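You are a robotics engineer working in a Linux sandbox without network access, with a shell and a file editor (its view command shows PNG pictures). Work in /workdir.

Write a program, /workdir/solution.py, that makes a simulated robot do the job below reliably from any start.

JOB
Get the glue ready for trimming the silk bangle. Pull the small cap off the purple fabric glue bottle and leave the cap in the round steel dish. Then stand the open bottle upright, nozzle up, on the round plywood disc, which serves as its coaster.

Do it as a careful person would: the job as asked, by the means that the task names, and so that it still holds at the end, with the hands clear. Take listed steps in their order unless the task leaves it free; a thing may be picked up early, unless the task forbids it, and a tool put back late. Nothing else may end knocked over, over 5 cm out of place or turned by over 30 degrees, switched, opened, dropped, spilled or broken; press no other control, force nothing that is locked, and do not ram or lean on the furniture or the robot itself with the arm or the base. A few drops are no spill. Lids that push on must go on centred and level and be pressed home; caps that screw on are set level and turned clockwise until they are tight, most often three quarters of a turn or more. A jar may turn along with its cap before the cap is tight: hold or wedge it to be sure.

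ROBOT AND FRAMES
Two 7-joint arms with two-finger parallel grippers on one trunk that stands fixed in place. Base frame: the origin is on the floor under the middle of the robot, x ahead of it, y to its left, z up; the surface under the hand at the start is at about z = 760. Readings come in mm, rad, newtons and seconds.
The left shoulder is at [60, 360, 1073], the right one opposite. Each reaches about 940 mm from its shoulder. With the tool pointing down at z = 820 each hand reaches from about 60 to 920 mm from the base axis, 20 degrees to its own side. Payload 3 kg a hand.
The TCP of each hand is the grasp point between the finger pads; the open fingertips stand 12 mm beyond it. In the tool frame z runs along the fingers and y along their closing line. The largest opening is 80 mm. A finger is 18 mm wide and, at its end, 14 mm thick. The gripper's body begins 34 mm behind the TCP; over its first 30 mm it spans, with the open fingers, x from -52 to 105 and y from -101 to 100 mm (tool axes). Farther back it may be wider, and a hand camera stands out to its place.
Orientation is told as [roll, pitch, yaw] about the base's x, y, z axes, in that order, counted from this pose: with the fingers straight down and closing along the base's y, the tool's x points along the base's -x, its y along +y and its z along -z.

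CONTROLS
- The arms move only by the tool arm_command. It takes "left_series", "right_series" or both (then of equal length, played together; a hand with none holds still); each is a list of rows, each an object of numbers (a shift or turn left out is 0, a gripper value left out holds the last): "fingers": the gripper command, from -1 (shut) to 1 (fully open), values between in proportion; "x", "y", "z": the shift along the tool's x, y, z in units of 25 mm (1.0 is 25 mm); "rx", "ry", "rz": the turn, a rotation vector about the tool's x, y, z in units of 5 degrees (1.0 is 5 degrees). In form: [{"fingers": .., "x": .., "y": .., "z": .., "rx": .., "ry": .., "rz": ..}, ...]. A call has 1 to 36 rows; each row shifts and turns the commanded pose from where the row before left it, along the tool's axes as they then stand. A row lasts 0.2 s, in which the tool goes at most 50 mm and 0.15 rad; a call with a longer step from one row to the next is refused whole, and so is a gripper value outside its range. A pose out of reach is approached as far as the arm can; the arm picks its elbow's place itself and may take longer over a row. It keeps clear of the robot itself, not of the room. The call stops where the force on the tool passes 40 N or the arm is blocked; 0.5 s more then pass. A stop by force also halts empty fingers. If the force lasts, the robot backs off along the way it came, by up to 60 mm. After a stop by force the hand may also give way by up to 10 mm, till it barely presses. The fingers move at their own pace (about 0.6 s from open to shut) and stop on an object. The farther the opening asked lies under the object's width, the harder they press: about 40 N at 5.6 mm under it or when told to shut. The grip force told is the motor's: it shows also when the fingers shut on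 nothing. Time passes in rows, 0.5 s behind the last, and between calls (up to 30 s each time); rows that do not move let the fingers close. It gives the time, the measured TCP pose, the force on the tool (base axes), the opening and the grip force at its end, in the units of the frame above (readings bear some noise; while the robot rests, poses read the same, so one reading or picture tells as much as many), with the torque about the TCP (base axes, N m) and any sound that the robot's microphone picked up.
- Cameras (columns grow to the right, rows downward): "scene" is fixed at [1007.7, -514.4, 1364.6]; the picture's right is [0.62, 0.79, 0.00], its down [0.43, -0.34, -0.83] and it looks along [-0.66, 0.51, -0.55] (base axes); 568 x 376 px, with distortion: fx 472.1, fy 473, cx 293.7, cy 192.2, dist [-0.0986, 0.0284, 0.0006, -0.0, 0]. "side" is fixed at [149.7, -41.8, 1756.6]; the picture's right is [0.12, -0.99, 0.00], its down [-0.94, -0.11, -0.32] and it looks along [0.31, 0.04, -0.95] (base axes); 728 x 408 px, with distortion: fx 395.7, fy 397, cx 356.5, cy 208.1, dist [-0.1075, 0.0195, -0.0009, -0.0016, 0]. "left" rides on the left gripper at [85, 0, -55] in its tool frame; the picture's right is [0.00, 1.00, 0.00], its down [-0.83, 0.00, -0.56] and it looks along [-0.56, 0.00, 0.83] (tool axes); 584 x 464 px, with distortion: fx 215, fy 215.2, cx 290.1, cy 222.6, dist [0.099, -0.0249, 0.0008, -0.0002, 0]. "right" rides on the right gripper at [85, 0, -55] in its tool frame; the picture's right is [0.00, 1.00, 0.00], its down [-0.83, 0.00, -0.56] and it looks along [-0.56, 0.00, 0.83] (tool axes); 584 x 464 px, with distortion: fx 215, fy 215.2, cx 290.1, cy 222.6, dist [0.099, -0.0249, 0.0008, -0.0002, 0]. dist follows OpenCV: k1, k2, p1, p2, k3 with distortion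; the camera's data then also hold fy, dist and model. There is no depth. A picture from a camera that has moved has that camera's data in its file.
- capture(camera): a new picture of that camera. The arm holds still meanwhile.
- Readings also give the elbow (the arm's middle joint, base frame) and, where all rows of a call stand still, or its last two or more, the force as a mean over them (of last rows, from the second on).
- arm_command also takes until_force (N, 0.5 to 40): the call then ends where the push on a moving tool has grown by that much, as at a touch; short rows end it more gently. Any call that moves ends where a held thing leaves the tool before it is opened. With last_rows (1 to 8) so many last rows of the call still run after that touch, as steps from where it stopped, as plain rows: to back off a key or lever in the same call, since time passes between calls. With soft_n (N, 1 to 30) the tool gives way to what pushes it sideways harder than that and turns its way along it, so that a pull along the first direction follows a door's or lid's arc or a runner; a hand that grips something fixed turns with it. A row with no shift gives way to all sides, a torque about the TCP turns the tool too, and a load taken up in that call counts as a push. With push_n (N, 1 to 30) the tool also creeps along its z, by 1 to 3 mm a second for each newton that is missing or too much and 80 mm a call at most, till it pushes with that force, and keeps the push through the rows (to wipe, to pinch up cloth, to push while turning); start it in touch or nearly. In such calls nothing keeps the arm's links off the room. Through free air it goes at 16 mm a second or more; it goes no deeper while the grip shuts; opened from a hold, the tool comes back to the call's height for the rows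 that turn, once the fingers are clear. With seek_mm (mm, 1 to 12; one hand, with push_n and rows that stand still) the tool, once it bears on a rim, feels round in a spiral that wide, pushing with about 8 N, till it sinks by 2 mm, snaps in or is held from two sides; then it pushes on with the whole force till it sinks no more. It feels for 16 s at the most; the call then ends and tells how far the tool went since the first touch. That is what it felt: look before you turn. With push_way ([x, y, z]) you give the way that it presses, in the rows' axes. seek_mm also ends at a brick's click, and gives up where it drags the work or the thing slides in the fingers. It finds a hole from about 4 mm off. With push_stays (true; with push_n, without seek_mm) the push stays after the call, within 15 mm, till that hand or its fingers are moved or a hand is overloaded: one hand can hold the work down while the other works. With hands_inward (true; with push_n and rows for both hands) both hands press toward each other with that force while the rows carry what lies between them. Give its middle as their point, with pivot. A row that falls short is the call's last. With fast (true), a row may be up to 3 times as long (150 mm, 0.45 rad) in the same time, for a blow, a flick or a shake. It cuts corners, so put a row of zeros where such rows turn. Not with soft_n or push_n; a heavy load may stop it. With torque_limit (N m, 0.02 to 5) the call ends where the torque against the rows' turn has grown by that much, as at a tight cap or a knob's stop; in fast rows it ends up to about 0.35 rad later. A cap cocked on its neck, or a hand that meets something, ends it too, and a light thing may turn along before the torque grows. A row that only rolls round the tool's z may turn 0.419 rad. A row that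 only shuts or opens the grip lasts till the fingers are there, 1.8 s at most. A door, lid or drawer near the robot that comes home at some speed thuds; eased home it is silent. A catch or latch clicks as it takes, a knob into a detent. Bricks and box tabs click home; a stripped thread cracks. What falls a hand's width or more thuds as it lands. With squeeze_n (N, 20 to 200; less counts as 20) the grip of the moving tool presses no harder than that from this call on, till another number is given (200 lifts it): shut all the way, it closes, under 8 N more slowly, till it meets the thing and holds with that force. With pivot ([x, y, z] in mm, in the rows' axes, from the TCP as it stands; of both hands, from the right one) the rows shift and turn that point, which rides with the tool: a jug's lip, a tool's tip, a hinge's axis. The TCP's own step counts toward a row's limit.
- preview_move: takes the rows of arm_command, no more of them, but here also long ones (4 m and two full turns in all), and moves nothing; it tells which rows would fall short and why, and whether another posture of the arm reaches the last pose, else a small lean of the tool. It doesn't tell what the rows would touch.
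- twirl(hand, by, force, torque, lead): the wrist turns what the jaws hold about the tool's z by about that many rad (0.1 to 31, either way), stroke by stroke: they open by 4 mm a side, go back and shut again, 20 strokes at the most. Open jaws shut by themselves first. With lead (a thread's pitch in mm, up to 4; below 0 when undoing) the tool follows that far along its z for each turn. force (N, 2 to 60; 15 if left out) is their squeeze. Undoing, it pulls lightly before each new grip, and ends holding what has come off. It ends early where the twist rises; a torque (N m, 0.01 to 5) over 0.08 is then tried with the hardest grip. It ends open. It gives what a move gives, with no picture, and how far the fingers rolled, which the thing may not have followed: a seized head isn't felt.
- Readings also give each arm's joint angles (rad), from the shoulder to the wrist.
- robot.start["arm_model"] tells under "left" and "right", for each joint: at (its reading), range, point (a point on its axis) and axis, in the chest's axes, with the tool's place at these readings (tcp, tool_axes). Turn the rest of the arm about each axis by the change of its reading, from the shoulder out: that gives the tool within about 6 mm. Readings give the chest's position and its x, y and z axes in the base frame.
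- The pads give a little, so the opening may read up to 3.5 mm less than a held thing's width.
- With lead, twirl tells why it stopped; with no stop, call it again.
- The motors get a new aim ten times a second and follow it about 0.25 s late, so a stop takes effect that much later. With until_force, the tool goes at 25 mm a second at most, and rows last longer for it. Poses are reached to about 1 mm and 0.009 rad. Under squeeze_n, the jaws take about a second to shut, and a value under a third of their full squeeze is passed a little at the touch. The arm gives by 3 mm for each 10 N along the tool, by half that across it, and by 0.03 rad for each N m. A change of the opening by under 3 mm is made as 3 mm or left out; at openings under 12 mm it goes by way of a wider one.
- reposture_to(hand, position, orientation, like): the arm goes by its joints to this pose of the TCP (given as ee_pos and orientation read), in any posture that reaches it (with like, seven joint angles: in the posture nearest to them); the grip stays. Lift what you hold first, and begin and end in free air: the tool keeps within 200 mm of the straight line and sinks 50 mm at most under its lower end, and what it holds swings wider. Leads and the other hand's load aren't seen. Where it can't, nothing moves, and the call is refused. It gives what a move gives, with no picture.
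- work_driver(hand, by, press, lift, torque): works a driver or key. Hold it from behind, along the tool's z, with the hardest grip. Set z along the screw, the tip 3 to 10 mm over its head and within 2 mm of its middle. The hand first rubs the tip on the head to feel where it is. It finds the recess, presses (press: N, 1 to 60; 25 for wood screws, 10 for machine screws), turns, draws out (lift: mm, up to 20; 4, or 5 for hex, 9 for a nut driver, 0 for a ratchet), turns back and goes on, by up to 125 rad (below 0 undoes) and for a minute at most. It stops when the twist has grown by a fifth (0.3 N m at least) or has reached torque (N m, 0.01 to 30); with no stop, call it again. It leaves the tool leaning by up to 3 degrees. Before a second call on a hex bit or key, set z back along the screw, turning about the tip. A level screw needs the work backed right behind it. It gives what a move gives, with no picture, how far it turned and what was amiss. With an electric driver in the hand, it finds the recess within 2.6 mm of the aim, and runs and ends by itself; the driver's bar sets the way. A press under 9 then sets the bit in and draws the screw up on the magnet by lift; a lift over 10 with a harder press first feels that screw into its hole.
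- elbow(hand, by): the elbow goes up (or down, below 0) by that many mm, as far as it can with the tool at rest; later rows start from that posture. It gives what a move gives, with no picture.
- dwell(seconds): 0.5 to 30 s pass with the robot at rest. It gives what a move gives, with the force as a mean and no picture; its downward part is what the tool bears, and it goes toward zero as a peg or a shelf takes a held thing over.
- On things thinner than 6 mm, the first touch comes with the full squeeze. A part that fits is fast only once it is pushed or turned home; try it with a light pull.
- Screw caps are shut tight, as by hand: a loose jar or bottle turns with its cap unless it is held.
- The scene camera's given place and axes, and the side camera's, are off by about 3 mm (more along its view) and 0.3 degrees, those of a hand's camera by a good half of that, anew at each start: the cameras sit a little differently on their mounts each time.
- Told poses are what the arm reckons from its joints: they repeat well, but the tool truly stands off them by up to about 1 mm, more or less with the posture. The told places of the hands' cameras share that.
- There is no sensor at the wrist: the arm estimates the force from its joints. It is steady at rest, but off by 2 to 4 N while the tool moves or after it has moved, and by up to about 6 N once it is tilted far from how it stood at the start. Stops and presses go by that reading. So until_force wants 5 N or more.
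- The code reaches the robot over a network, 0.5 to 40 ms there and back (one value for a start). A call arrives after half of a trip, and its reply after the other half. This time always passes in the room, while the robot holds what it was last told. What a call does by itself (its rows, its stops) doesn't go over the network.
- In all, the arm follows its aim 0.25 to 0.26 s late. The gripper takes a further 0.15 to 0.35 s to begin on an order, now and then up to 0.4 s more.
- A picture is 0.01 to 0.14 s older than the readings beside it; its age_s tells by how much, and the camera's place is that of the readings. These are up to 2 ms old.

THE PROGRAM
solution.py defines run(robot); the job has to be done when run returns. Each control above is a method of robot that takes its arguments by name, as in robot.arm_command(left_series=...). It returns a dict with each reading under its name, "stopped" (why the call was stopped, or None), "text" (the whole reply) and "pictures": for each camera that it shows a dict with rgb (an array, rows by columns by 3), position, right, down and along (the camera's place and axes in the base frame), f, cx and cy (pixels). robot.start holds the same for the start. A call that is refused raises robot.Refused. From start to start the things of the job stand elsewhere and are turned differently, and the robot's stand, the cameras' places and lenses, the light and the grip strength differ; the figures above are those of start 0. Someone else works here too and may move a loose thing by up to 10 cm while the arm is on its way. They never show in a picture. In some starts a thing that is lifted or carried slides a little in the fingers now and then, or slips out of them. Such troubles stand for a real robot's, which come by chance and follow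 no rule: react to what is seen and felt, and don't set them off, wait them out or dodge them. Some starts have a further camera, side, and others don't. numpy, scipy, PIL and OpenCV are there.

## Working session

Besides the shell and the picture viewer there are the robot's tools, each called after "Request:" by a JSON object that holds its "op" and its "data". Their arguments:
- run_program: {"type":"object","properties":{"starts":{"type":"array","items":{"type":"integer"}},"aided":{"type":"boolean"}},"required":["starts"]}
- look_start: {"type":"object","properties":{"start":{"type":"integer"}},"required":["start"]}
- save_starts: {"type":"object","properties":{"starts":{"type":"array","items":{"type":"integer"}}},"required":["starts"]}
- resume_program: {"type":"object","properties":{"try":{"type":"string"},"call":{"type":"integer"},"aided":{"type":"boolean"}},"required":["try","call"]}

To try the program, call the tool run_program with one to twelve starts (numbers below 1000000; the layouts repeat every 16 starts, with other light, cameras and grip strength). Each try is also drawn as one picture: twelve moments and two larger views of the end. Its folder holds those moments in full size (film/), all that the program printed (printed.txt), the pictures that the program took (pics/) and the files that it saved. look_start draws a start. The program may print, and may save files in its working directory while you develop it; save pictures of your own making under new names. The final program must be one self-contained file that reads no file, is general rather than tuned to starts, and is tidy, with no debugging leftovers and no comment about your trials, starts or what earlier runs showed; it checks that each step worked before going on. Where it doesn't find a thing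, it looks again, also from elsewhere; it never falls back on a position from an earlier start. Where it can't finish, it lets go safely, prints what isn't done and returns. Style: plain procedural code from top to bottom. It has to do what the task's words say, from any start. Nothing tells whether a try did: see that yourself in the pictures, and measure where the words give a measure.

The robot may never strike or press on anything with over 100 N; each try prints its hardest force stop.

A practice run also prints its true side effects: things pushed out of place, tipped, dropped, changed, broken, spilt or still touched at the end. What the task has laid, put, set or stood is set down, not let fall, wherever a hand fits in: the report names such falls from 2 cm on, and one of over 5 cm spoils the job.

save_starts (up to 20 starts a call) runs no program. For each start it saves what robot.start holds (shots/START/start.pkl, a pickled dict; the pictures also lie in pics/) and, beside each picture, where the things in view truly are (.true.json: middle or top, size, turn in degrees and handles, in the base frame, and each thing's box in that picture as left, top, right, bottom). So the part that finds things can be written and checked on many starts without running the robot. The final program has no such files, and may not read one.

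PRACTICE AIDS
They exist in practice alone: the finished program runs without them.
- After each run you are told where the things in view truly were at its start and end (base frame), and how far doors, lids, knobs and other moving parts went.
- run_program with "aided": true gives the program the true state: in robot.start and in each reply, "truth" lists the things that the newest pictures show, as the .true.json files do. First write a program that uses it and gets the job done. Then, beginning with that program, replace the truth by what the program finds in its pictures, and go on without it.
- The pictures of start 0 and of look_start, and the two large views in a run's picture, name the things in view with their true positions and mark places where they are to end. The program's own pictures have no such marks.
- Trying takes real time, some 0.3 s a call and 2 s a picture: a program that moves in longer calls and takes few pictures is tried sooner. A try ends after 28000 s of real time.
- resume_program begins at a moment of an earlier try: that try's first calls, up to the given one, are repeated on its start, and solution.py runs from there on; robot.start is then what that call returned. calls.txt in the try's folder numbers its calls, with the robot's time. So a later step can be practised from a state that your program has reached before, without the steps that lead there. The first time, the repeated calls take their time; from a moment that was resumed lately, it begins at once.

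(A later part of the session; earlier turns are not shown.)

Request:
{"op": "run_program", "data": {"starts": [100,101,102,103,104,105,106,107]}}

```text
start 100: the program ran to its end; ended at 97 s after 71 calls; force stops 0; side effects: none; picture: runs/016_start100/film.png
truly, at the start (base frame, mm): fabric glue bottle middle [732.0, 3.0, 779.0], turned 94.0 degrees; steel dish middle [460.0, 261.0, 776.0], turned 83.0 degrees; plywood pendant disc middle [553.0, -135.0, 761.0], turned -33.0 degrees; pearl bead chain middle [729.0, 124.0, 761.0]; tweezer leg middle [723.0, -200.0, 764.0], turned to -0.0 degrees (shut 0.0, open 5.0); tweezers middle [735.0, -194.0, 764.0], turned -2.0 degrees; glue cap middle [669.0, -1.0, 779.0], turned 94.0 degrees; round stone middle [721.0, -280.0, 765.0], turned 35.0 degrees; round stone middle [727.0, -293.0, 765.0], turned -14.0 degrees; white stone strip middle [740.0, -280.0, 765.0], turned 59.0 degrees; oval stone middle [705.0, -343.0, 765.0], turned -83.0 degrees; round stone middle [732.0, -309.0, 765.0], turned 57.0 degrees; oval stone middle [720.0, -329.0, 765.0], turned -11.0 degrees; gold ball chain middle [773.0, 101.0, 761.0]; oval stone middle [756.0, -280.0, 765.0], turned -57.0 degrees; peacock silk bangle middle [801.0, 142.0, 766.0], turned -90.0 degrees
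truly, at the end (base frame, mm): fabric glue bottle middle [556.0, -139.0, 836.0], turned -16.0 degrees; steel dish middle [460.0, 261.0, 776.0], turned 83.0 degrees; plywood pendant disc middle [553.0, -135.0, 761.0], turned -33.0 degrees; round stone middle [721.0, -280.0, 765.0], turned 35.0 degrees; round stone middle [727.0, -293.0, 765.0], turned -14.0 degrees; tweezer leg middle [723.0, -200.0, 764.0], turned to -0.0 degrees (shut 0.0, open 5.0); tweezers middle [735.0, -194.0, 764.0], turned -2.0 degrees; stone tray middle [735.0, -325.0, 767.0], turned -90.0 degrees; oval stone middle [756.0, -280.0, 765.0], turned -57.0 degrees; oval stone middle [754.0, -300.0, 765.0], turned 33.0 degrees; round stone middle [747.0, -328.0, 765.0], turned 70.0 degrees; round stone middle [767.0, -308.0, 765.0], turned -21.0 degrees; glue cap middle [457.0, 260.0, 772.0], turned -85.0 degrees; pearl bead chain middle [729.0, 124.0, 761.0]; gold ball chain middle [773.0, 101.0, 761.0]; plastic bangle middle [785.0, -54.0, 766.0], turned -90.0 degrees
truly, parts that move: tweezer leg turns from 0 (shut) to 5 (open) degrees: -0 at the start, -0 to -0 on the way, -0 at the end
The job is done.

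start 101: the program ran to its end; ended at 101 s after 74 calls; force stops 0; side effects: none; picture: runs/016_start101/film.png
truly, at the start (base frame, mm): fabric glue bottle middle [632.0, 53.0, 779.0], turned 94.0 degrees; steel dish middle [363.0, 293.0, 776.0], turned -10.0 degrees; plywood pendant disc middle [478.0, -63.0, 761.0], turned 120.0 degrees; pearl bead chain middle [629.0, 174.0, 761.0]; glue cap middle [569.0, 49.0, 779.0], turned 94.0 degrees; tweezer leg middle [623.0, -150.0, 764.0], turned to -0.0 degrees (shut 0.0, open 5.0); tweezers middle [635.0, -144.0, 764.0], turned -2.0 degrees; white stone strip middle [640.0, -230.0, 765.0], turned 59.0 degrees; round stone middle [621.0, -230.0, 765.0], turned 35.0 degrees; oval stone middle [656.0, -230.0, 765.0], turned -57.0 degrees; red stone strip middle [672.0, -228.0, 765.0], turned -81.0 degrees; round stone middle [627.0, -243.0, 765.0], turned -14.0 degrees; oval stone middle [654.0, -250.0, 765.0], turned 33.0 degrees; round stone middle [632.0, -259.0, 765.0], turned 57.0 degrees; round stone middle [667.0, -258.0, 765.0], turned -21.0 degrees; round stone middle [647.0, -278.0, 765.0], turned 70.0 degrees
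truly, at the end (base frame, mm): fabric glue bottle middle [479.0, -67.0, 836.0], turned -13.0 degrees; steel dish middle [363.0, 293.0, 776.0], turned -10.0 degrees; plywood pendant disc middle [478.0, -63.0, 761.0], turned 120.0 degrees; tweezer leg middle [623.0, -150.0, 764.0], turned to -0.0 degrees (shut 0.0, open 5.0); tweezers middle [635.0, -144.0, 764.0], turned -2.0 degrees; stone tray middle [635.0, -275.0, 767.0], turned -90.0 degrees; glue cap middle [358.0, 293.0, 772.0], turned -86.0 degrees; pearl bead chain middle [629.0, 174.0, 761.0]; gold ball chain middle [673.0, 151.0, 761.0]; plastic bangle middle [685.0, -4.0, 766.0], turned -90.0 degrees; peacock silk bangle middle [701.0, 192.0, 766.0], turned -90.0 degrees; silver thread end middle [742.0, 103.0, 760.0]; cotton swab middle [740.0, -375.0, 762.0], turned -10.0 degrees; silk thread spool middle [753.0, 30.0, 774.0], turned 166.0 degrees; cotton swab middle [740.0, -395.0, 762.0], turned 4.0 degrees; lid middle [880.0, -235.0, 844.0], turned -90.0 degrees
truly, parts that move: tweezer leg turns from 0 (shut) to 5 (open) degrees: -0 at the start, -0 to -0 on the way, -0 at the end
The job is done.

start 102: the program ran to its end; ended at 97 s after 71 calls; force stops 0; side effects: none; picture: runs/016_start102/film.png
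truly, at the start (base frame, mm): fabric glue bottle middle [732.0, 53.0, 779.0], turned 94.0 degrees; steel dish middle [543.0, 149.0, 776.0], turned -139.0 degrees; plywood pendant disc middle [575.0, -291.0, 761.0], turned -131.0 degrees; oval stone middle [706.0, -293.0, 765.0], turned -83.0 degrees; oval stone middle [720.0, -279.0, 765.0], turned -11.0 degrees; round stone middle [721.0, -230.0, 765.0], turned 35.0 degrees; round stone middle [727.0, -243.0, 765.0], turned -14.0 degrees; round stone middle [733.0, -259.0, 765.0], turned 57.0 degrees; glue cap middle [669.0, 49.0, 779.0], turned 94.0 degrees; stone tray middle [735.0, -275.0, 767.0], turned -90.0 degrees; oval stone middle [736.0, -287.0, 765.0], turned -80.0 degrees; round stone middle [747.0, -278.0, 765.0], turned 70.0 degrees; oval stone middle [754.0, -250.0, 765.0], turned 33.0 degrees; tweezer leg middle [723.0, -149.0, 764.0], turned to -0.0 degrees (shut 0.0, open 5.0); tweezers middle [735.0, -144.0, 764.0], turned -2.0 degrees; oval stone middle [756.0, -230.0, 765.0], turned -57.0 degrees
truly, at the end (base frame, mm): fabric glue bottle middle [575.0, -292.0, 836.0], turned -16.0 degrees; steel dish middle [543.0, 149.0, 776.0], turned -139.0 degrees; plywood pendant disc middle [575.0, -291.0, 761.0], turned -131.0 degrees; oval stone middle [706.0, -293.0, 765.0], turned -83.0 degrees; blue stone strip middle [722.0, -309.0, 765.0], turned -8.0 degrees; oval stone middle [720.0, -279.0, 765.0], turned -11.0 degrees; tweezers middle [735.0, -144.0, 764.0], turned -2.0 degrees; tweezer leg middle [723.0, -149.0, 764.0], turned to -0.0 degrees (shut 0.0, open 5.0); oval stone middle [736.0, -287.0, 765.0], turned -80.0 degrees; stone tray middle [735.0, -275.0, 767.0], turned -90.0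 degrees; round stone middle [747.0, -278.0, 765.0], turned 70.0 degrees; round stone middle [733.0, -259.0, 765.0], turned 57.0 degrees; round stone middle [721.0, -230.0, 765.0], turned 35.0 degrees; round stone middle [727.0, -243.0, 765.0], turned -14.0 degrees; white stone strip middle [740.0, -230.0, 765.0], turned 59.0 degrees; oval stone middle [754.0, -250.0, 765.0], turned 33.0 degrees
truly, parts that move: tweezer leg turns from 0 (shut) to 5 (open) degrees: -0 at the start, -0 to -0 on the way, -0 at the end
The job is done.

start 103: the program ran to its end; ended at 99 s after 75 calls; force stops 0; side effects: none; picture: runs/016_start103/film.png
truly, at the start (base frame, mm): fabric glue bottle middle [632.0, 103.0, 779.0], turned 94.0 degrees; steel dish middle [412.0, 318.0, 776.0], turned 111.0 degrees; plywood pendant disc middle [465.0, 32.0, 761.0], turned 175.0 degrees; tweezer leg middle [623.0, -100.0, 764.0], turned to -0.0 degrees (shut 0.0, open 5.0); tweezers middle [635.0, -94.0, 764.0], turned -2.0 degrees; round stone middle [621.0, -180.0, 765.0], turned 35.0 degrees; white stone strip middle [640.0, -180.0, 765.0], turned 59.0 degrees; round stone middle [627.0, -193.0, 765.0], turned -14.0 degrees; oval stone middle [656.0, -180.0, 765.0], turned -57.0 degrees; round stone middle [633.0, -209.0, 765.0], turned 57.0 degrees; oval stone middle [654.0, -200.0, 765.0], turned 33.0 degrees; oval stone middle [620.0, -229.0, 765.0], turned -11.0 degrees; pearl bead chain middle [629.0, 224.0, 761.0]; stone tray middle [635.0, -225.0, 767.0], turned -90.0 degrees; oval stone middle [606.0, -243.0, 765.0], turned -83.0 degrees; round stone middle [667.0, -208.0, 765.0], turned -21.0 degrees
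truly, at the end (base frame, mm): fabric glue bottle middle [465.0, 32.0, 836.0], turned -16.0 degrees; steel dish middle [412.0, 318.0, 776.0], turned 111.0 degrees; plywood pendant disc middle [465.0, 32.0, 761.0], turned 175.0 degrees; glue cap middle [406.0, 318.0, 772.0], turned -87.0 degrees; tweezers middle [635.0, -94.0, 764.0], turned -2.0 degrees; tweezer leg middle [623.0, -100.0, 764.0], turned to -0.0 degrees (shut 0.0, open 5.0); pearl bead chain middle [629.0, 224.0, 761.0]; stone tray middle [635.0, -225.0, 767.0], turned -90.0 degrees; round stone middle [667.0, -208.0, 765.0], turned -21.0 degrees; plastic bangle middle [686.0, 46.0, 766.0], turned -90.0 degrees; gold ball chain middle [673.0, 201.0, 761.0]; peacock silk bangle middle [701.0, 242.0, 766.0], turned -90.0 degrees; silk thread spool middle [753.0, 80.0, 774.0], turned 166.0 degrees; silver thread end middle [742.0, 153.0, 760.0]; cotton swab middle [740.0, -325.0, 762.0], turned -10.0 degrees; silk thread spool middle [790.0, 101.0, 774.0], turned 165.0 degrees
truly, parts that move: tweezer leg turns from 0 (shut) to 5 (open) degrees: -0 at the start, -0 to -0 on the way, -0 at the end
The job is done.

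start 104: the program ran to its end; ended at 100 s after 72 calls; force stops 0; side effects: none; picture: runs/016_start104/film.png
truly, at the start (base frame, mm): fabric glue bottle middle [682.0, 103.0, 779.0], turned 94.0 degrees; steel dish middle [558.0, 292.0, 776.0], turned -148.0 degrees; plywood pendant disc middle [607.0, -31.0, 761.0], turned -18.0 degrees; round stone middle [677.0, -193.0, 765.0], turned -14.0 degrees; round stone middle [671.0, -180.0, 765.0], turned 35.0 degrees; round stone middle [683.0, -209.0, 765.0], turned 57.0 degrees; white stone strip middle [690.0, -180.0, 765.0], turned 59.0 degrees; oval stone middle [704.0, -200.0, 765.0], turned 33.0 degrees; oval stone middle [670.0, -229.0, 765.0], turned -11.0 degrees; oval stone middle [706.0, -180.0, 765.0], turned -57.0 degrees; round stone middle [697.0, -228.0, 765.0], turned 70.0 degrees; stone tray middle [685.0, -225.0, 767.0], turned -90.0 degrees; oval stone middle [686.0, -237.0, 765.0], turned -80.0 degrees; round stone middle [717.0, -208.0, 765.0], turned -21.0 degrees; oval stone middle [656.0, -243.0, 765.0], turned -83.0 degrees; red stone strip middle [722.0, -178.0, 765.0], turned -81.0 degrees
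truly, at the end (base frame, mm): fabric glue bottle middle [610.0, -33.0, 836.0], turned -15.0 degrees; steel dish middle [558.0, 292.0, 776.0], turned -148.0 degrees; plywood pendant disc middle [607.0, -31.0, 761.0], turned -18.0 degrees; round stone middle [671.0, -180.0, 765.0], turned 35.0 degrees; round stone middle [677.0, -193.0, 765.0], turned -14.0 degrees; tweezer leg middle [673.0, -99.0, 764.0], turned to -0.0 degrees (shut 0.0, open 5.0); tweezers middle [685.0, -94.0, 764.0], turned -2.0 degrees; round stone middle [683.0, -209.0, 765.0], turned 57.0 degrees; oval stone middle [670.0, -229.0, 765.0], turned -11.0 degrees; oval stone middle [706.0, -180.0, 765.0], turned -57.0 degrees; oval stone middle [656.0, -243.0, 765.0], turned -83.0 degrees; oval stone middle [704.0, -200.0, 765.0], turned 33.0 degrees; stone tray middle [685.0, -225.0, 767.0], turned -90.0 degrees; oval stone middle [686.0, -237.0, 765.0], turned -80.0 degrees; round stone middle [697.0, -228.0, 765.0], turned 70.0 degrees; round stone middle [717.0, -208.0, 765.0], turned -21.0 degrees
truly, parts that move: tweezer leg turns from 0 (shut) to 5 (open) degrees: -0 at the start, -0 to -0 on the way, -0 at the end
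The job is done.

start 105: the program ran to its end; ended at 95 s after 71 calls; force stops 0; side effects: none; picture: runs/016_start105/film.png
truly, at the start (base frame, mm): fabric glue bottle middle [682.0, 3.0, 779.0], turned 94.0 degrees; steel dish middle [488.0, 305.0, 776.0], turned -21.0 degrees; plywood pendant disc middle [492.0, -122.0, 761.0], turned 134.0 degrees; oval stone middle [655.0, -343.0, 765.0], turned -83.0 degrees; oval stone middle [670.0, -329.0, 765.0], turned -11.0 degrees; round stone middle [671.0, -280.0, 765.0], turned 35.0 degrees; round stone middle [677.0, -293.0, 765.0], turned -14.0 degrees; round stone middle [682.0, -309.0, 765.0], turned 57.0 degrees; blue stone strip middle [672.0, -359.0, 765.0], turned -8.0 degrees; oval stone middle [686.0, -337.0, 765.0], turned -80.0 degrees; stone tray middle [685.0, -325.0, 767.0], turned -90.0 degrees; white stone strip middle [690.0, -280.0, 765.0], turned 59.0 degrees; round stone middle [697.0, -328.0, 765.0], turned 70.0 degrees; oval stone middle [704.0, -300.0, 765.0], turned 33.0 degrees; oval stone middle [706.0, -280.0, 765.0], turned -57.0 degrees; round stone middle [717.0, -308.0, 765.0], turned -21.0 degrees
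truly, at the end (base frame, mm): fabric glue bottle middle [494.0, -126.0, 836.0], turned -15.0 degrees; steel dish middle [488.0, 305.0, 776.0], turned -21.0 degrees; plywood pendant disc middle [492.0, -122.0, 761.0], turned 134.0 degrees; round stone middle [671.0, -280.0, 765.0], turned 35.0 degrees; tweezer leg middle [673.0, -200.0, 764.0], turned to -0.0 degrees (shut 0.0, open 5.0); tweezers middle [685.0, -194.0, 764.0], turned -2.0 degrees; oval stone middle [655.0, -343.0, 765.0], turned -83.0 degrees; round stone middle [677.0, -293.0, 765.0], turned -14.0 degrees; oval stone middle [670.0, -329.0, 765.0], turned -11.0 degrees; round stone middle [682.0, -309.0, 765.0], turned 57.0 degrees; stone tray middle [685.0, -325.0, 767.0], turned -90.0 degrees; oval stone middle [686.0, -337.0, 765.0], turned -80.0 degrees; oval stone middle [706.0, -280.0, 765.0], turned -57.0 degrees; oval stone middle [704.0, -300.0, 765.0], turned 33.0 degrees; round stone middle [697.0, -328.0, 765.0], turned 70.0 degrees; round stone middle [717.0, -308.0, 765.0], turned -21.0 degrees
truly, parts that move: tweezer leg turns from 0 (shut) to 5 (open) degrees: -0 at the start, -0 to -0 on the way, -0 at the end
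The job is done.

start 106: the program ran to its end; ended at 119 s after 90 calls; force stops 0; side effects: none; picture: runs/016_start106/film.png
truly, at the start (base frame, mm): fabric glue bottle middle [632.0, 53.0, 779.0], turned 94.0 degrees; steel dish middle [482.0, 287.0, 776.0], turned -57.0 degrees; plywood pendant disc middle [351.0, -258.0, 761.0], turned -24.0 degrees; pearl bead chain middle [629.0, 174.0, 761.0]; glue cap middle [569.0, 49.0, 779.0], turned 94.0 degrees; gold ball chain middle [673.0, 151.0, 761.0]; peacock silk bangle middle [701.0, 192.0, 766.0], turned -90.0 degrees; oval stone middle [605.0, -293.0, 765.0], turned -83.0 degrees; oval stone middle [620.0, -279.0, 765.0], turned -11.0 degrees; oval stone middle [636.0, -287.0, 765.0], turned -80.0 degrees; round stone middle [647.0, -278.0, 765.0], turned 70.0 degrees; stone tray middle [635.0, -275.0, 767.0], turned -90.0 degrees; round stone middle [632.0, -259.0, 765.0], turned 57.0 degrees; round stone middle [627.0, -243.0, 765.0], turned -14.0 degrees; oval stone middle [654.0, -250.0, 765.0], turned 33.0 degrees; round stone middle [621.0, -230.0, 765.0], turned 35.0 degrees
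truly, at the end (base frame, mm): fabric glue bottle middle [351.0, -259.0, 836.0], turned -15.0 degrees; steel dish middle [482.0, 287.0, 776.0], turned -57.0 degrees; plywood pendant disc middle [351.0, -258.0, 761.0], turned -24.0 degrees; oval stone middle [605.0, -293.0, 765.0], turned -83.0 degrees; blue stone strip middle [622.0, -309.0, 765.0], turned -8.0 degrees; oval stone middle [620.0, -279.0, 765.0], turned -11.0 degrees; oval stone middle [636.0, -287.0, 765.0], turned -80.0 degrees; stone tray middle [635.0, -275.0, 767.0], turned -90.0 degrees; round stone middle [632.0, -259.0, 765.0], turned 57.0 degrees; round stone middle [627.0, -243.0, 765.0], turned -14.0 degrees; round stone middle [621.0, -230.0, 765.0], turned 35.0 degrees; round stone middle [647.0, -278.0, 765.0], turned 70.0 degrees; white stone strip middle [640.0, -230.0, 765.0], turned 59.0 degrees; tweezers middle [635.0, -144.0, 764.0], turned -2.0 degrees; tweezer leg middle [623.0, -150.0, 764.0], turned to -0.0 degrees (shut 0.0, open 5.0); oval stone middle [654.0, -250.0, 765.0], turned 33.0 degrees
truly, parts that move: tweezer leg turns from 0 (shut) to 5 (open) degrees: -0 at the start, -0 to -0 on the way, -0 at the end
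Trying again: the bottle slipped out of the right hand
The job is done.

start 107: the program ran to its end; ended at 98 s after 71 calls; force stops 0; side effects: none; picture: runs/016_start107/film.png
truly, at the start (base frame, mm): fabric glue bottle middle [682.0, 103.0, 779.0], turned 94.0 degrees; steel dish middle [576.0, 225.0, 776.0], turned -79.0 degrees; plywood pendant disc middle [520.0, 95.0, 761.0], turned 20.0 degrees; round stone middle [671.0, -180.0, 765.0], turned 35.0 degrees; round stone middle [677.0, -193.0, 765.0], turned -14.0 degrees; round stone middle [683.0, -209.0, 765.0], turned 57.0 degrees; oval stone middle [670.0, -229.0, 765.0], turned -11.0 degrees; oval stone middle [656.0, -243.0, 765.0], turned -83.0 degrees; white stone strip middle [690.0, -180.0, 765.0], turned 59.0 degrees; stone tray middle [685.0, -225.0, 767.0], turned -90.0 degrees; oval stone middle [686.0, -237.0, 765.0], turned -80.0 degrees; oval stone middle [704.0, -200.0, 765.0], turned 33.0 degrees; round stone middle [697.0, -228.0, 765.0], turned 70.0 degrees; oval stone middle [706.0, -180.0, 765.0], turned -57.0 degrees; blue stone strip middle [672.0, -259.0, 765.0], turned -8.0 degrees; round stone middle [717.0, -208.0, 765.0], turned -21.0 degrees
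truly, at the end (base frame, mm): fabric glue bottle middle [523.0, 90.0, 836.0], turned -16.0 degrees; steel dish middle [576.0, 225.0, 776.0], turned -79.0 degrees; plywood pendant disc middle [520.0, 95.0, 761.0], turned 20.0 degrees; glue cap middle [569.0, 221.0, 772.0], turned -86.0 degrees; tweezers middle [685.0, -94.0, 764.0], turned -2.0 degrees; tweezer leg middle [673.0, -100.0, 764.0], turned to -0.0 degrees (shut 0.0, open 5.0); round stone middle [671.0, -180.0, 765.0], turned 35.0 degrees; pearl bead chain middle [679.0, 224.0, 761.0]; plastic bangle middle [736.0, 46.0, 766.0], turned -90.0 degrees; round stone middle [677.0, -193.0, 765.0], turned -14.0 degrees; oval stone middle [706.0, -180.0, 765.0], turned -57.0 degrees; round stone middle [683.0, -209.0, 765.0], turned 57.0 degrees; gold chain offcut middle [713.0, 252.0, 761.0], turned -90.0 degrees; oval stone middle [670.0, -229.0, 765.0], turned -11.0 degrees; oval stone middle [704.0, -200.0, 765.0], turned 33.0 degrees; oval stone middle [656.0, -243.0, 765.0], turned -83.0 degrees
truly, parts that move: tweezer leg turns from 0 (shut) to 5 (open) degrees: -0 at the start, -0 to -0 on the way, -0 at the end
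The job is done.
```

View /workdir/runs/016_start106/film.png

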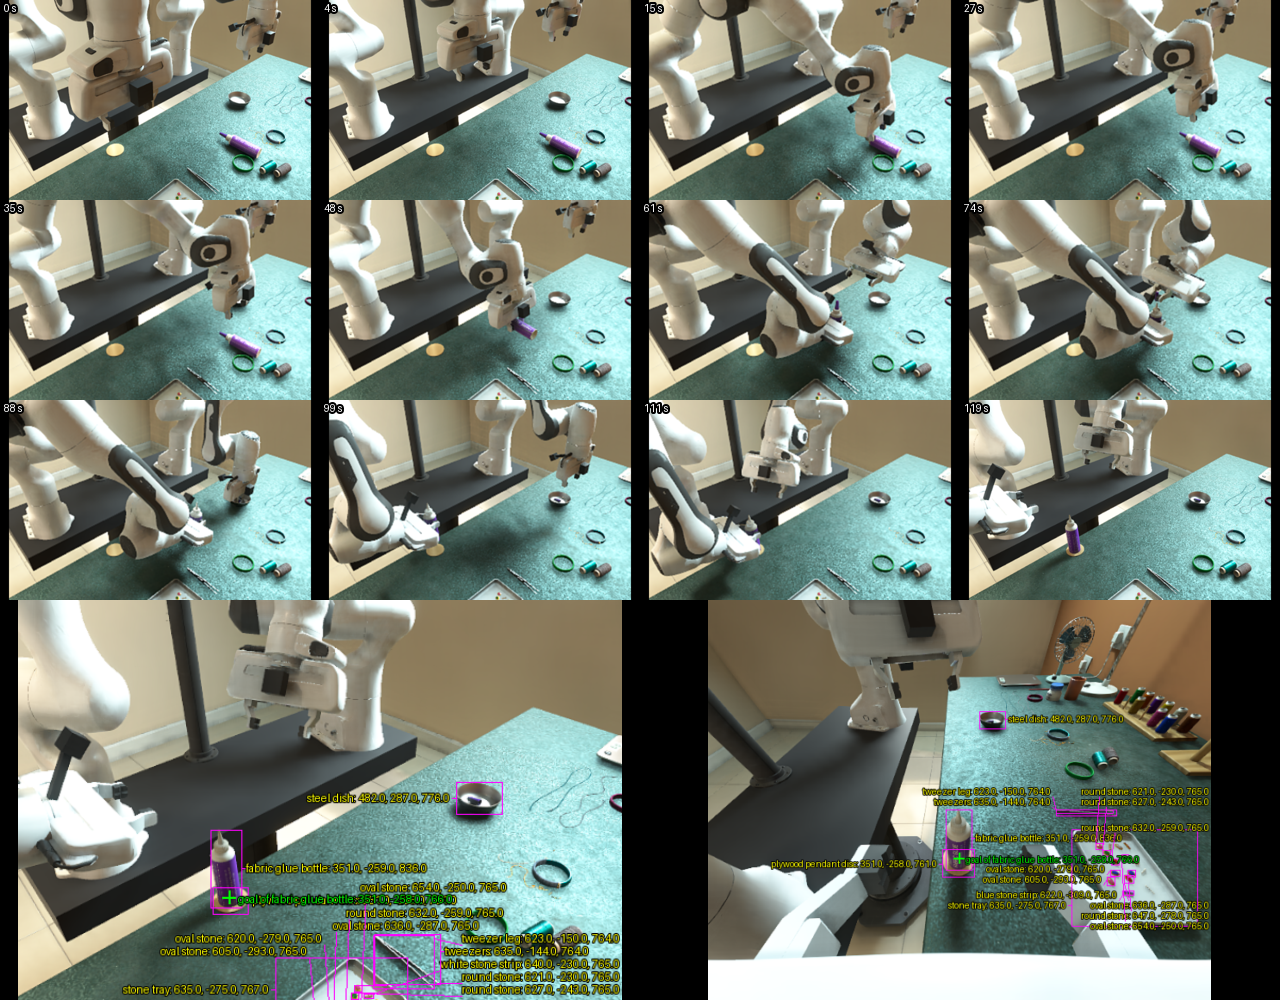

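```bash
cd /workdir; ls runs/016_start102 runs/016_start102/film; ls runs/016_start102/pics | tail -30; cat runs/016_start106/calls.txt | cut -c1-170 | sed -n 1,95p
```

```text
runs/016_start102:
calls.txt
film
film.png
pics
printed.txt
solution.py

runs/016_start102/film:
00_0s.png
01_4s.png
02_9s.png
03_21s.png
04_31s.png
05_44s.png
06_52s.png
07_66s.png
08_70s.png
09_82s.png
10_89s.png
11_97s.png
033_left.json
033_left.png
034_right.json
034_right.png
038_left.json
038_left.png
039_right.json
039_right.png
048_right.json
048_right.png
051_left.json
051_left.png
058_scene.json
058_scene.png
059_right.json
059_right.png
060_left.json
060_left.png
061_side.json
061_side.png
070_left.json
070_left.png
072_left.json
072_left.png
076_left.json
076_left.png
080_left.json
080_left.png
081_right.json
081_right.png
1 1.6 s arm_command
2 3.7 s arm_command
3 3.7 s capture
4 3.7 s capture
5 3.7 s capture
6 3.8 s capture
7 4.0 s capture
8 4.0 s capture
9 4.1 s capture
10 4.1 s capture
11 6.9 s arm_command
12 9.2 s arm_command
13 10.9 s arm_command
14 10.9 s capture
15 12.6 s arm_command
16 12.6 s capture
17 14.1 s arm_command
18 15.2 s arm_command
19 19.1 s arm_command
20 20.6 s arm_command
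21 21.9 s arm_command
22 23.9 s dwell
23 25.4 s arm_command
24 27.1 s arm_command
25 28.5 s arm_command
26 28.5 s capture
27 28.5 s capture
28 28.5 s capture
29 28.5 s capture
30 31.8 s arm_command
31 32.9 s arm_command
32 34.6 s arm_command
33 34.6 s capture
34 36.3 s arm_command
35 36.3 s capture
36 37.8 s arm_command
37 38.9 s arm_command
38 42.8 s arm_command
39 44.3 s arm_command
40 46.2 s arm_command
41 48.1 s arm_command
42 53.4 s arm_command
43 53.4 s capture
44 53.6 s capture
45 56.2 s arm_command
46 61.0 s arm_command
47 61.0 s capture
48 61.0 s capture
49 62.3 s arm_command
50 63.8 s arm_command
51 65.3 s arm_command
52 65.3 s capture
53 65.3 s capture
54 66.6 s arm_command
55 69.1 s arm_command
56 70.7 s arm_command
57 74.0 s arm_command
58 75.7 s arm_command
59 78.0 s arm_command
60 78.0 s capture
61 82.8 s arm_command
62 82.8 s capture
63 85.2 s arm_command
64 88.1 s arm_command
65 89.2 s arm_command
66 90.7 s arm_command
67 92.2 s arm_command
68 92.2 s capture
69 92.3 s capture
70 92.3 s capture
71 92.3 s capture
72 94.3 s arm_command
73 97.2 s arm_command
74 99.3 s arm_command
75 101.0 s arm_command
76 104.5 s arm_command
77 106.1 s arm_command
78 106.1 s capture
79 107.7 s arm_command
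80 107.7 s capture
81 108.9 s arm_command
82 111.3 s arm_command
83 111.3 s capture
84 112.7 s arm_command
85 114.2 s arm_command
86 115.7 s arm_command
87 115.7 s capture
88 115.7 s capture
89 117.5 s arm_command
90 119.2 s arm_command
```

Request:
{"op": "run_program", "data": {"starts": [108,109,110,111,112,113,114,115]}}

```text
start 108: the program ran to its end; ended at 283 s after 207 calls; force stops 0; side effects: none; picture: runs/017_start108/film.png
truly, at the start (base frame, mm): fabric glue bottle middle [682.0, 103.0, 779.0], turned 94.0 degrees; steel dish middle [415.0, 406.0, 776.0], turned 147.0 degrees; plywood pendant disc middle [394.0, 12.0, 761.0], turned 37.0 degrees; silk strand middle [636.0, 551.0, 761.0]; pearl bead chain middle [679.0, 224.0, 761.0]; silk strand middle [700.0, 529.0, 761.0]; peacock silk bangle middle [751.0, 242.0, 766.0], turned -90.0 degrees; gold ball chain middle [723.0, 201.0, 761.0]; round stone middle [671.0, -180.0, 765.0], turned 35.0 degrees; round stone middle [677.0, -193.0, 765.0], turned -14.0 degrees; oval stone middle [656.0, -243.0, 765.0], turned -83.0 degrees; glue cap middle [619.0, 99.0, 779.0], turned 94.0 degrees; oval stone middle [670.0, -229.0, 765.0], turned -11.0 degrees; tweezer leg middle [673.0, -100.0, 764.0], turned to -0.0 degrees (shut 0.0, open 5.0); round stone middle [683.0, -209.0, 765.0], turned 57.0 degrees; tweezers middle [685.0, -94.0, 764.0], turned -2.0 degrees
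truly, at the end (base frame, mm): fabric glue bottle middle [394.0, 13.0, 836.0], turned 0.0 degrees; steel dish middle [415.0, 406.0, 776.0], turned 147.0 degrees; plywood pendant disc middle [394.0, 12.0, 761.0], turned 37.0 degrees; glue cap middle [407.0, 403.0, 772.0], turned -88.0 degrees; tweezer leg middle [673.0, -100.0, 764.0], turned to -0.0 degrees (shut 0.0, open 5.0); tweezers middle [685.0, -94.0, 764.0], turned -2.0 degrees; round stone middle [671.0, -180.0, 765.0], turned 35.0 degrees; oval stone middle [656.0, -243.0, 765.0], turned -83.0 degrees; round stone middle [677.0, -193.0, 765.0], turned -14.0 degrees; oval stone middle [670.0, -229.0, 765.0], turned -11.0 degrees; round stone middle [683.0, -209.0, 765.0], turned 57.0 degrees; stone tray middle [685.0, -225.0, 767.0], turned -90.0 degrees; oval stone middle [706.0, -180.0, 765.0], turned -57.0 degrees; oval stone middle [686.0, -237.0, 765.0], turned -80.0 degrees; oval stone middle [704.0, -200.0, 765.0], turned 33.0 degrees; round stone middle [697.0, -228.0, 765.0], turned 70.0 degrees
truly, parts that move: tweezer leg turns from 0 (shut) to 5 (open) degrees: -0 at the start, -0 to -0 on the way, -0 at the end
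Trying again: the bottle slipped out of the right hand
Trying again: the bottle slipped out of the right hand
Trying again: the bottle slipped out of the right hand
Trying again: the bottle slipped out of the right hand
Trying again: the bottle slipped out of the right hand
Trying again: the bottle slipped out of the right hand
Trying again: the bottle slipped out of the right hand
The job is done.

start 109: the program ran to its end; ended at 97 s after 72 calls; force stops 0; side effects: none; picture: runs/017_start109/film.png
truly, at the start (base frame, mm): fabric glue bottle middle [732.0, 53.0, 779.0], turned 94.0 degrees; steel dish middle [443.0, 8.0, 776.0], turned 75.0 degrees; plywood pendant disc middle [509.0, -186.0, 761.0], turned 25.0 degrees; glue cap middle [669.0, 49.0, 779.0], turned 94.0 degrees; oval stone middle [705.0, -293.0, 765.0], turned -83.0 degrees; round stone middle [721.0, -230.0, 765.0], turned 35.0 degrees; round stone middle [727.0, -243.0, 765.0], turned -14.0 degrees; oval stone middle [720.0, -279.0, 765.0], turned -11.0 degrees; pearl bead chain middle [729.0, 174.0, 761.0]; round stone middle [732.0, -259.0, 765.0], turned 57.0 degrees; tweezer leg middle [723.0, -150.0, 764.0], turned to -0.0 degrees (shut 0.0, open 5.0); tweezers middle [735.0, -144.0, 764.0], turned -2.0 degrees; white stone strip middle [740.0, -230.0, 765.0], turned 59.0 degrees; blue stone strip middle [722.0, -309.0, 765.0], turned -8.0 degrees; stone tray middle [735.0, -275.0, 767.0], turned -90.0 degrees; oval stone middle [736.0, -287.0, 765.0], turned -80.0 degrees
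truly, at the end (base frame, mm): fabric glue bottle middle [510.0, -190.0, 836.0], turned -15.0 degrees; steel dish middle [443.0, 8.0, 776.0], turned 75.0 degrees; plywood pendant disc middle [509.0, -186.0, 761.0], turned 25.0 degrees; glue cap middle [445.0, 7.0, 772.0], turned -87.0 degrees; round stone middle [721.0, -230.0, 765.0], turned 35.0 degrees; round stone middle [727.0, -243.0, 765.0], turned -14.0 degrees; stone tray middle [735.0, -275.0, 767.0], turned -90.0 degrees; white stone strip middle [740.0, -230.0, 765.0], turned 59.0 degrees; oval stone middle [754.0, -250.0, 765.0], turned 33.0 degrees; oval stone middle [756.0, -230.0, 765.0], turned -57.0 degrees; round stone middle [767.0, -258.0, 765.0], turned -21.0 degrees; tweezer leg middle [723.0, -150.0, 764.0], turned to -0.0 degrees (shut 0.0, open 5.0); tweezers middle [735.0, -144.0, 764.0], turned -2.0 degrees; red stone strip middle [772.0, -228.0, 765.0], turned -81.0 degrees; plastic bangle middle [785.0, -4.0, 766.0], turned -90.0 degrees; pearl bead chain middle [729.0, 174.0, 761.0]
truly, parts that move: tweezer leg turns from 0 (shut) to 5 (open) degrees: -0 at the start, -0 to -0 on the way, -0 at the end; glue gun trigger turns from 0 (shut) to 22 (open) degrees: -0 at the start, -0 to -0 on the way, -0 at the end
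The job is done.

start 110: the program ran to its end; ended at 96 s after 71 calls; force stops 0; side effects: none; picture: runs/017_start110/film.png
truly, at the start (base frame, mm): fabric glue bottle middle [682.0, 103.0, 779.0], turned 94.0 degrees; steel dish middle [456.0, 390.0, 776.0], turned -168.0 degrees; plywood pendant disc middle [645.0, 14.0, 761.0], turned -114.0 degrees; round stone middle [671.0, -180.0, 765.0], turned 35.0 degrees; round stone middle [677.0, -193.0, 765.0], turned -14.0 degrees; white stone strip middle [690.0, -180.0, 765.0], turned 59.0 degrees; round stone middle [683.0, -209.0, 765.0], turned 57.0 degrees; oval stone middle [670.0, -229.0, 765.0], turned -11.0 degrees; oval stone middle [706.0, -180.0, 765.0], turned -57.0 degrees; oval stone middle [704.0, -200.0, 765.0], turned 33.0 degrees; oval stone middle [656.0, -243.0, 765.0], turned -83.0 degrees; stone tray middle [685.0, -225.0, 767.0], turned -90.0 degrees; round stone middle [697.0, -228.0, 765.0], turned 70.0 degrees; oval stone middle [686.0, -237.0, 765.0], turned -80.0 degrees; round stone middle [717.0, -208.0, 765.0], turned -21.0 degrees; blue stone strip middle [672.0, -259.0, 765.0], turned -8.0 degrees
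truly, at the end (base frame, mm): fabric glue bottle middle [647.0, 12.0, 836.0], turned -15.0 degrees; steel dish middle [456.0, 390.0, 776.0], turned -168.0 degrees; plywood pendant disc middle [645.0, 14.0, 761.0], turned -114.0 degrees; tweezer leg middle [673.0, -100.0, 764.0], turned to -0.0 degrees (shut 0.0, open 5.0); tweezers middle [685.0, -94.0, 764.0], turned -2.0 degrees; pearl bead chain middle [679.0, 224.0, 761.0]; stone tray middle [685.0, -225.0, 767.0], turned -90.0 degrees; gold ball chain middle [723.0, 201.0, 761.0]; peacock silk bangle middle [751.0, 242.0, 766.0], turned -90.0 degrees; plastic bangle middle [736.0, 46.0, 766.0], turned -90.0 degrees; gold chain offcut middle [772.0, 196.0, 761.0], turned -90.0 degrees; green stone strip middle [781.0, 193.0, 761.0], turned -164.0 degrees; gold chain offcut middle [788.0, 198.0, 761.0], turned -90.0 degrees; silver thread end middle [792.0, 153.0, 760.0]; silk thread spool middle [803.0, 80.0, 774.0], turned 166.0 degrees; lid middle [930.0, -185.0, 844.0], turned -90.0 degrees
truly, parts that move: tweezer leg turns from 0 (shut) to 5 (open) degrees: -0 at the start, -0 to -0 on the way, -0 at the end
The job is done.

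start 111: the program ran to its end; ended at 97 s after 71 calls; force stops 0; side effects: none; picture: runs/017_start111/film.png
truly, at the start (base frame, mm): fabric glue bottle middle [632.0, 53.0, 779.0], turned 94.0 degrees; steel dish middle [463.0, 374.0, 776.0], turned 159.0 degrees; plywood pendant disc middle [445.0, 40.0, 761.0], turned -1.0 degrees; tweezer leg middle [623.0, -150.0, 764.0], turned to -0.0 degrees (shut 0.0, open 5.0); tweezers middle [635.0, -144.0, 764.0], turned -2.0 degrees; round stone middle [621.0, -230.0, 765.0], turned 35.0 degrees; white stone strip middle [640.0, -230.0, 765.0], turned 59.0 degrees; round stone middle [627.0, -243.0, 765.0], turned -14.0 degrees; oval stone middle [656.0, -230.0, 765.0], turned -57.0 degrees; round stone middle [632.0, -259.0, 765.0], turned 57.0 degrees; oval stone middle [654.0, -250.0, 765.0], turned 33.0 degrees; oval stone middle [620.0, -279.0, 765.0], turned -11.0 degrees; stone tray middle [635.0, -275.0, 767.0], turned -90.0 degrees; round stone middle [667.0, -258.0, 765.0], turned -21.0 degrees; oval stone middle [605.0, -293.0, 765.0], turned -83.0 degrees; round stone middle [647.0, -278.0, 765.0], turned 70.0 degrees
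truly, at the end (base frame, mm): fabric glue bottle middle [445.0, 41.0, 836.0], turned -15.0 degrees; steel dish middle [463.0, 374.0, 776.0], turned 159.0 degrees; plywood pendant disc middle [445.0, 40.0, 761.0], turned -1.0 degrees; glue cap middle [454.0, 375.0, 772.0], turned -88.0 degrees; tweezers middle [635.0, -144.0, 764.0], turned -2.0 degrees; tweezer leg middle [623.0, -150.0, 764.0], turned to -0.0 degrees (shut 0.0, open 5.0); pearl bead chain middle [629.0, 174.0, 761.0]; plastic bangle middle [685.0, -4.0, 766.0], turned -90.0 degrees; oval stone middle [656.0, -230.0, 765.0], turned -57.0 degrees; gold chain offcut middle [663.0, 202.0, 761.0], turned -90.0 degrees; stone tray middle [635.0, -275.0, 767.0], turned -90.0 degrees; round stone middle [647.0, -278.0, 765.0], turned 70.0 degrees; gold ball chain middle [673.0, 151.0, 761.0]; peacock silk bangle middle [701.0, 192.0, 766.0], turned -90.0 degrees; silk thread spool middle [753.0, 30.0, 774.0], turned 166.0 degrees; silver thread end middle [742.0, 103.0, 760.0]
truly, parts that move: tweezer leg turns from 0 (shut) to 5 (open) degrees: -0 at the start, -0 to -0 on the way, -0 at the end
The job is done.

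start 112: the program ran to its end; ended at 221 s after 165 calls; force stops 0; side effects: none; picture: runs/017_start112/film.png
truly, at the start (base frame, mm): fabric glue bottle middle [682.0, 53.0, 779.0], turned 94.0 degrees; steel dish middle [454.0, 283.0, 776.0], turned 175.0 degrees; plywood pendant disc middle [384.0, -287.0, 761.0], turned 149.0 degrees; oval stone middle [656.0, -293.0, 765.0], turned -83.0 degrees; oval stone middle [670.0, -279.0, 765.0], turned -11.0 degrees; pearl bead chain middle [679.0, 174.0, 761.0]; oval stone middle [686.0, -287.0, 765.0], turned -80.0 degrees; stone tray middle [685.0, -275.0, 767.0], turned -90.0 degrees; round stone middle [683.0, -259.0, 765.0], turned 57.0 degrees; round stone middle [677.0, -243.0, 765.0], turned -14.0 degrees; round stone middle [671.0, -230.0, 765.0], turned 35.0 degrees; round stone middle [697.0, -278.0, 765.0], turned 70.0 degrees; oval stone middle [704.0, -250.0, 765.0], turned 33.0 degrees; peacock silk bangle middle [751.0, 192.0, 766.0], turned -90.0 degrees; round stone middle [717.0, -258.0, 765.0], turned -21.0 degrees; oval stone middle [706.0, -230.0, 765.0], turned -57.0 degrees
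truly, at the end (base frame, mm): fabric glue bottle middle [384.0, -289.0, 836.0], turned 45.0 degrees; steel dish middle [454.0, 283.0, 776.0], turned 175.0 degrees; plywood pendant disc middle [384.0, -287.0, 761.0], turned 149.0 degrees; oval stone middle [656.0, -293.0, 765.0], turned -83.0 degrees; blue stone strip middle [672.0, -309.0, 765.0], turned -8.0 degrees; oval stone middle [670.0, -279.0, 765.0], turned -11.0 degrees; oval stone middle [686.0, -287.0, 765.0], turned -80.0 degrees; stone tray middle [685.0, -275.0, 767.0], turned -90.0 degrees; round stone middle [683.0, -259.0, 765.0], turned 57.0 degrees; round stone middle [677.0, -243.0, 765.0], turned -14.0 degrees; tweezers middle [685.0, -144.0, 764.0], turned -2.0 degrees; tweezer leg middle [673.0, -149.0, 764.0], turned to -0.0 degrees (shut 0.0, open 5.0); round stone middle [671.0, -230.0, 765.0], turned 35.0 degrees; round stone middle [697.0, -278.0, 765.0], turned 70.0 degrees; white stone strip middle [690.0, -230.0, 765.0], turned 59.0 degrees; oval stone middle [704.0, -250.0, 765.0], turned 33.0 degrees
truly, parts that move: tweezer leg turns from 0 (shut) to 5 (open) degrees: -0 at the start, -0 to -0 on the way, -0 at the end
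Trying again: the bottle slipped out of the right hand
Trying again: the bottle slipped out of the right hand
Trying again: the bottle slipped out of the right hand
Trying again: the bottle slid in the fingers and is taken anew
The job is done.

start 113: the program ran to its end; ended at 148 s after 103 calls; force stops 0; side effects: none; picture: runs/017_start113/film.png
truly, at the start (base frame, mm): fabric glue bottle middle [682.0, 53.0, 779.0], turned 94.0 degrees; steel dish middle [428.0, -33.0, 776.0], turned 27.0 degrees; plywood pendant disc middle [633.0, 124.0, 761.0], turned -91.0 degrees; tweezers middle [685.0, -144.0, 764.0], turned -2.0 degrees; tweezer leg middle [673.0, -150.0, 764.0], turned to -0.0 degrees (shut 0.0, open 5.0); round stone middle [671.0, -230.0, 765.0], turned 35.0 degrees; round stone middle [677.0, -243.0, 765.0], turned -14.0 degrees; oval stone middle [706.0, -230.0, 765.0], turned -57.0 degrees; round stone middle [682.0, -259.0, 765.0], turned 57.0 degrees; oval stone middle [704.0, -250.0, 765.0], turned 33.0 degrees; glue cap middle [619.0, 49.0, 779.0], turned 94.0 degrees; oval stone middle [670.0, -279.0, 765.0], turned -11.0 degrees; oval stone middle [655.0, -293.0, 765.0], turned -83.0 degrees; stone tray middle [685.0, -275.0, 767.0], turned -90.0 degrees; round stone middle [717.0, -258.0, 765.0], turned -21.0 degrees; round stone middle [697.0, -278.0, 765.0], turned 70.0 degrees
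truly, at the end (base frame, mm): fabric glue bottle middle [635.0, 120.0, 836.0], turned -15.0 degrees; steel dish middle [428.0, -33.0, 776.0], turned 27.0 degrees; plywood pendant disc middle [633.0, 124.0, 761.0], turned -91.0 degrees; plastic bangle middle [735.0, -4.0, 766.0], turned -90.0 degrees; gold chain offcut middle [722.0, 263.0, 761.0], turned -90.0 degrees; pearl bead chain middle [679.0, 174.0, 761.0]; tweezers middle [685.0, -144.0, 764.0], turned -2.0 degrees; silk thread spool middle [803.0, 30.0, 774.0], turned 166.0 degrees; gold chain offcut middle [725.0, 227.0, 761.0], turned -90.0 degrees; tweezer leg middle [673.0, -150.0, 764.0], turned to -0.0 degrees (shut 0.0, open 5.0); gold ball chain middle [723.0, 151.0, 761.0]; peacock silk bangle middle [751.0, 192.0, 766.0], turned -90.0 degrees; silver thread end middle [792.0, 103.0, 760.0]; silk thread spool middle [840.0, 51.0, 774.0], turned 165.0 degrees; glue cap middle [424.0, -34.0, 772.0], turned -87.0 degrees; silk strand middle [636.0, 501.0, 761.0]
truly, parts that move: tweezer leg turns from 0 (shut) to 5 (open) degrees: -0 at the start, -0 to -0 on the way, -0 at the end
Trying again: the bottle slid in the fingers and is taken anew
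The job is done.

start 114: the program ran to its end; ended at 96 s after 71 calls; force stops 0; side effects: none; picture: runs/017_start114/film.png
truly, at the start (base frame, mm): fabric glue bottle middle [682.0, 53.0, 779.0], turned 94.0 degrees; steel dish middle [578.0, 167.0, 776.0], turned 35.0 degrees; plywood pendant disc middle [614.0, -58.0, 761.0], turned -117.0 degrees; oval stone middle [655.0, -293.0, 765.0], turned -83.0 degrees; round stone middle [671.0, -230.0, 765.0], turned 35.0 degrees; oval stone middle [670.0, -279.0, 765.0], turned -11.0 degrees; round stone middle [677.0, -243.0, 765.0], turned -14.0 degrees; round stone middle [682.0, -259.0, 765.0], turned 57.0 degrees; white stone strip middle [690.0, -230.0, 765.0], turned 59.0 degrees; stone tray middle [685.0, -275.0, 767.0], turned -90.0 degrees; oval stone middle [686.0, -287.0, 765.0], turned -80.0 degrees; round stone middle [697.0, -278.0, 765.0], turned 70.0 degrees; oval stone middle [704.0, -250.0, 765.0], turned 33.0 degrees; oval stone middle [706.0, -230.0, 765.0], turned -57.0 degrees; round stone middle [717.0, -258.0, 765.0], turned -21.0 degrees; tweezer leg middle [673.0, -150.0, 764.0], turned to -0.0 degrees (shut 0.0, open 5.0)
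truly, at the end (base frame, mm): fabric glue bottle middle [617.0, -61.0, 836.0], turned -16.0 degrees; steel dish middle [578.0, 167.0, 776.0], turned 35.0 degrees; plywood pendant disc middle [614.0, -58.0, 761.0], turned -117.0 degrees; glue cap middle [572.0, 166.0, 772.0], turned -86.0 degrees; tweezer leg middle [673.0, -150.0, 764.0], turned to -0.0 degrees (shut 0.0, open 5.0); tweezers middle [685.0, -144.0, 764.0], turned -2.0 degrees; round stone middle [677.0, -243.0, 765.0], turned -14.0 degrees; stone tray middle [685.0, -275.0, 767.0], turned -90.0 degrees; pearl bead chain middle [679.0, 174.0, 761.0]; gold ball chain middle [723.0, 151.0, 761.0]; plastic bangle middle [735.0, -4.0, 766.0], turned -90.0 degrees; peacock silk bangle middle [751.0, 192.0, 766.0], turned -90.0 degrees; silver thread end middle [792.0, 103.0, 760.0]; silk thread spool middle [803.0, 30.0, 774.0], turned 166.0 degrees; lid middle [930.0, -235.0, 844.0], turned -90.0 degrees; cotton swab middle [790.0, -375.0, 762.0], turned -10.0 degrees
truly, parts that move: tweezer leg turns from 0 (shut) to 5 (open) degrees: -0 at the start, -0 to -0 on the way, -0 at the end
The job is done.

start 115: the program ran to its end; ended at 228 s after 148 calls; force stops 0; side effects: none; picture: runs/017_start115/film.png
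truly, at the start (base frame, mm): fabric glue bottle middle [682.0, 3.0, 779.0], turned 94.0 degrees; steel dish middle [436.0, 274.0, 776.0], turned 133.0 degrees; plywood pendant disc middle [561.0, -193.0, 761.0], turned 27.0 degrees; pearl bead chain middle [679.0, 124.0, 761.0]; tweezer leg middle [673.0, -200.0, 764.0], turned to -0.0 degrees (shut 0.0, open 5.0); tweezers middle [685.0, -194.0, 764.0], turned -2.0 degrees; round stone middle [671.0, -280.0, 765.0], turned 35.0 degrees; round stone middle [677.0, -293.0, 765.0], turned -14.0 degrees; gold ball chain middle [723.0, 101.0, 761.0]; white stone strip middle [690.0, -280.0, 765.0], turned 59.0 degrees; glue cap middle [619.0, -1.0, 779.0], turned 94.0 degrees; peacock silk bangle middle [751.0, 142.0, 766.0], turned -90.0 degrees; round stone middle [682.0, -309.0, 765.0], turned 57.0 degrees; oval stone middle [655.0, -343.0, 765.0], turned -83.0 degrees; oval stone middle [670.0, -329.0, 765.0], turned -11.0 degrees; oval stone middle [706.0, -280.0, 765.0], turned -57.0 degrees
truly, at the end (base frame, mm): fabric glue bottle middle [563.0, -196.0, 836.0], turned -15.0 degrees; steel dish middle [436.0, 274.0, 776.0], turned 133.0 degrees; plywood pendant disc middle [561.0, -193.0, 761.0], turned 27.0 degrees; round stone middle [671.0, -280.0, 765.0], turned 35.0 degrees; round stone middle [677.0, -293.0, 765.0], turned -14.0 degrees; round stone middle [682.0, -309.0, 765.0], turned 57.0 degrees; stone tray middle [685.0, -325.0, 767.0], turned -90.0 degrees; white stone strip middle [690.0, -280.0, 765.0], turned 59.0 degrees; oval stone middle [704.0, -300.0, 765.0], turned 33.0 degrees; oval stone middle [706.0, -280.0, 765.0], turned -57.0 degrees; round stone middle [717.0, -308.0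, 765.0], turned -21.0 degrees; tweezer leg middle [673.0, -200.0, 764.0], turned to -0.0 degrees (shut 0.0, open 5.0); red stone strip middle [722.0, -278.0, 765.0], turned -81.0 degrees; tweezers middle [685.0, -194.0, 764.0], turned -2.0 degrees; thread wisp middle [706.0, -43.0, 767.0]; plastic bangle middle [735.0, -54.0, 766.0], turned -90.0 degrees
truly, parts that move: tweezer leg turns from 0 (shut) to 5 (open) degrees: -0 at the start, -0 to -0 on the way, -0 at the end; glue gun trigger turns from 0 (shut) to 22 (open) degrees: -0 at the start, -0 to -0 on the way, -0 at the end
Trying again: the fingers missed the cap
Trying again: the fingers missed the cap
Trying again: the bottle slid in the fingers and is taken anew
The job is done.
```

```bash
cd /workdir; cat > dev/endsheet.py <<'E'
import glob, json, sys, os, numpy as np, cv2
from PIL import Image, ImageDraw
L={0:(454,283,384,-287),1:(428,-33,633,124),2:(578,167,614,-58),3:(436,274,561,-193),4:(460,261,553,-135),5:(363,293,478,-63),6:(543,149,575,-291),7:(412,318,465,32),8:(558,292,607,-31),9:(488,305,492,-122),10:(482,287,351,-258),11:(576,225,520,95),12:(415,406,394,12),13:(443,8,509,-186),14:(456,390,645,14),15:(463,374,445,40)}
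def proj(c,p):
    o=np.array(p,float)-c['position']; z=o@c['along']; x=o@c['right']/z; y=o@c['down']/z
    d=c.get('dist',[0]*5); r=x*x+y*y; g=1+d[0]*r+d[1]*r*r
    return c['f']*x*g+c['cx'], c.get('fy',c['f'])*y*g+c['cy'], z
runs=[r for p in sys.argv[2:] for r in sorted(glob.glob(f'runs/{p}_start*'))]
W=4; sheet=Image.new('RGB',(W*400,((len(runs)+W-1)//W)*250),'black')
for i,r in enumerate(runs):
    s=int(r.split('start')[1]); dx,dy,px,py=L[s%16]
    last=sorted(glob.glob(r+'/film/*.png'))[-1]
    c=json.load(open(sorted(glob.glob(r+'/pics/*_scene.json'))[-1]))
    c=c.get('camera',c)
    im=Image.open(last).convert('RGB')
    ref=Image.open(sorted(glob.glob(r+'/pics/*_scene.png'))[-1]); k=im.width/ref.width
    for j,(p,h,w) in enumerate((((dx,dy,775),62,250),((px,py,830),105,150))):
        u,v,z=proj(c,p); hh=h*c['f']/z; hw=hh*w/250
        t=im.crop([int(k*q) for q in (u-hw,v-hh,u+hw,v+hh)]).resize((w,250),Image.LANCZOS)
        sheet.paste(t,((i%W)*400+j*250,(i//W)*250))
    ImageDraw.Draw(sheet).text(((i%W)*400+4,(i//W)*250+3),str(s),fill='yellow')
sheet.save(sys.argv[1])
E
mkdir -p dev/pics; python dev/endsheet.py dev/pics/ends_016_017.png 016 017; ls -la dev/pics/ends_016_017.png
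```

```text
-rw-r--r-- 1 agent agent 1482951 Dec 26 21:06 dev/pics/ends_016_017.png
```

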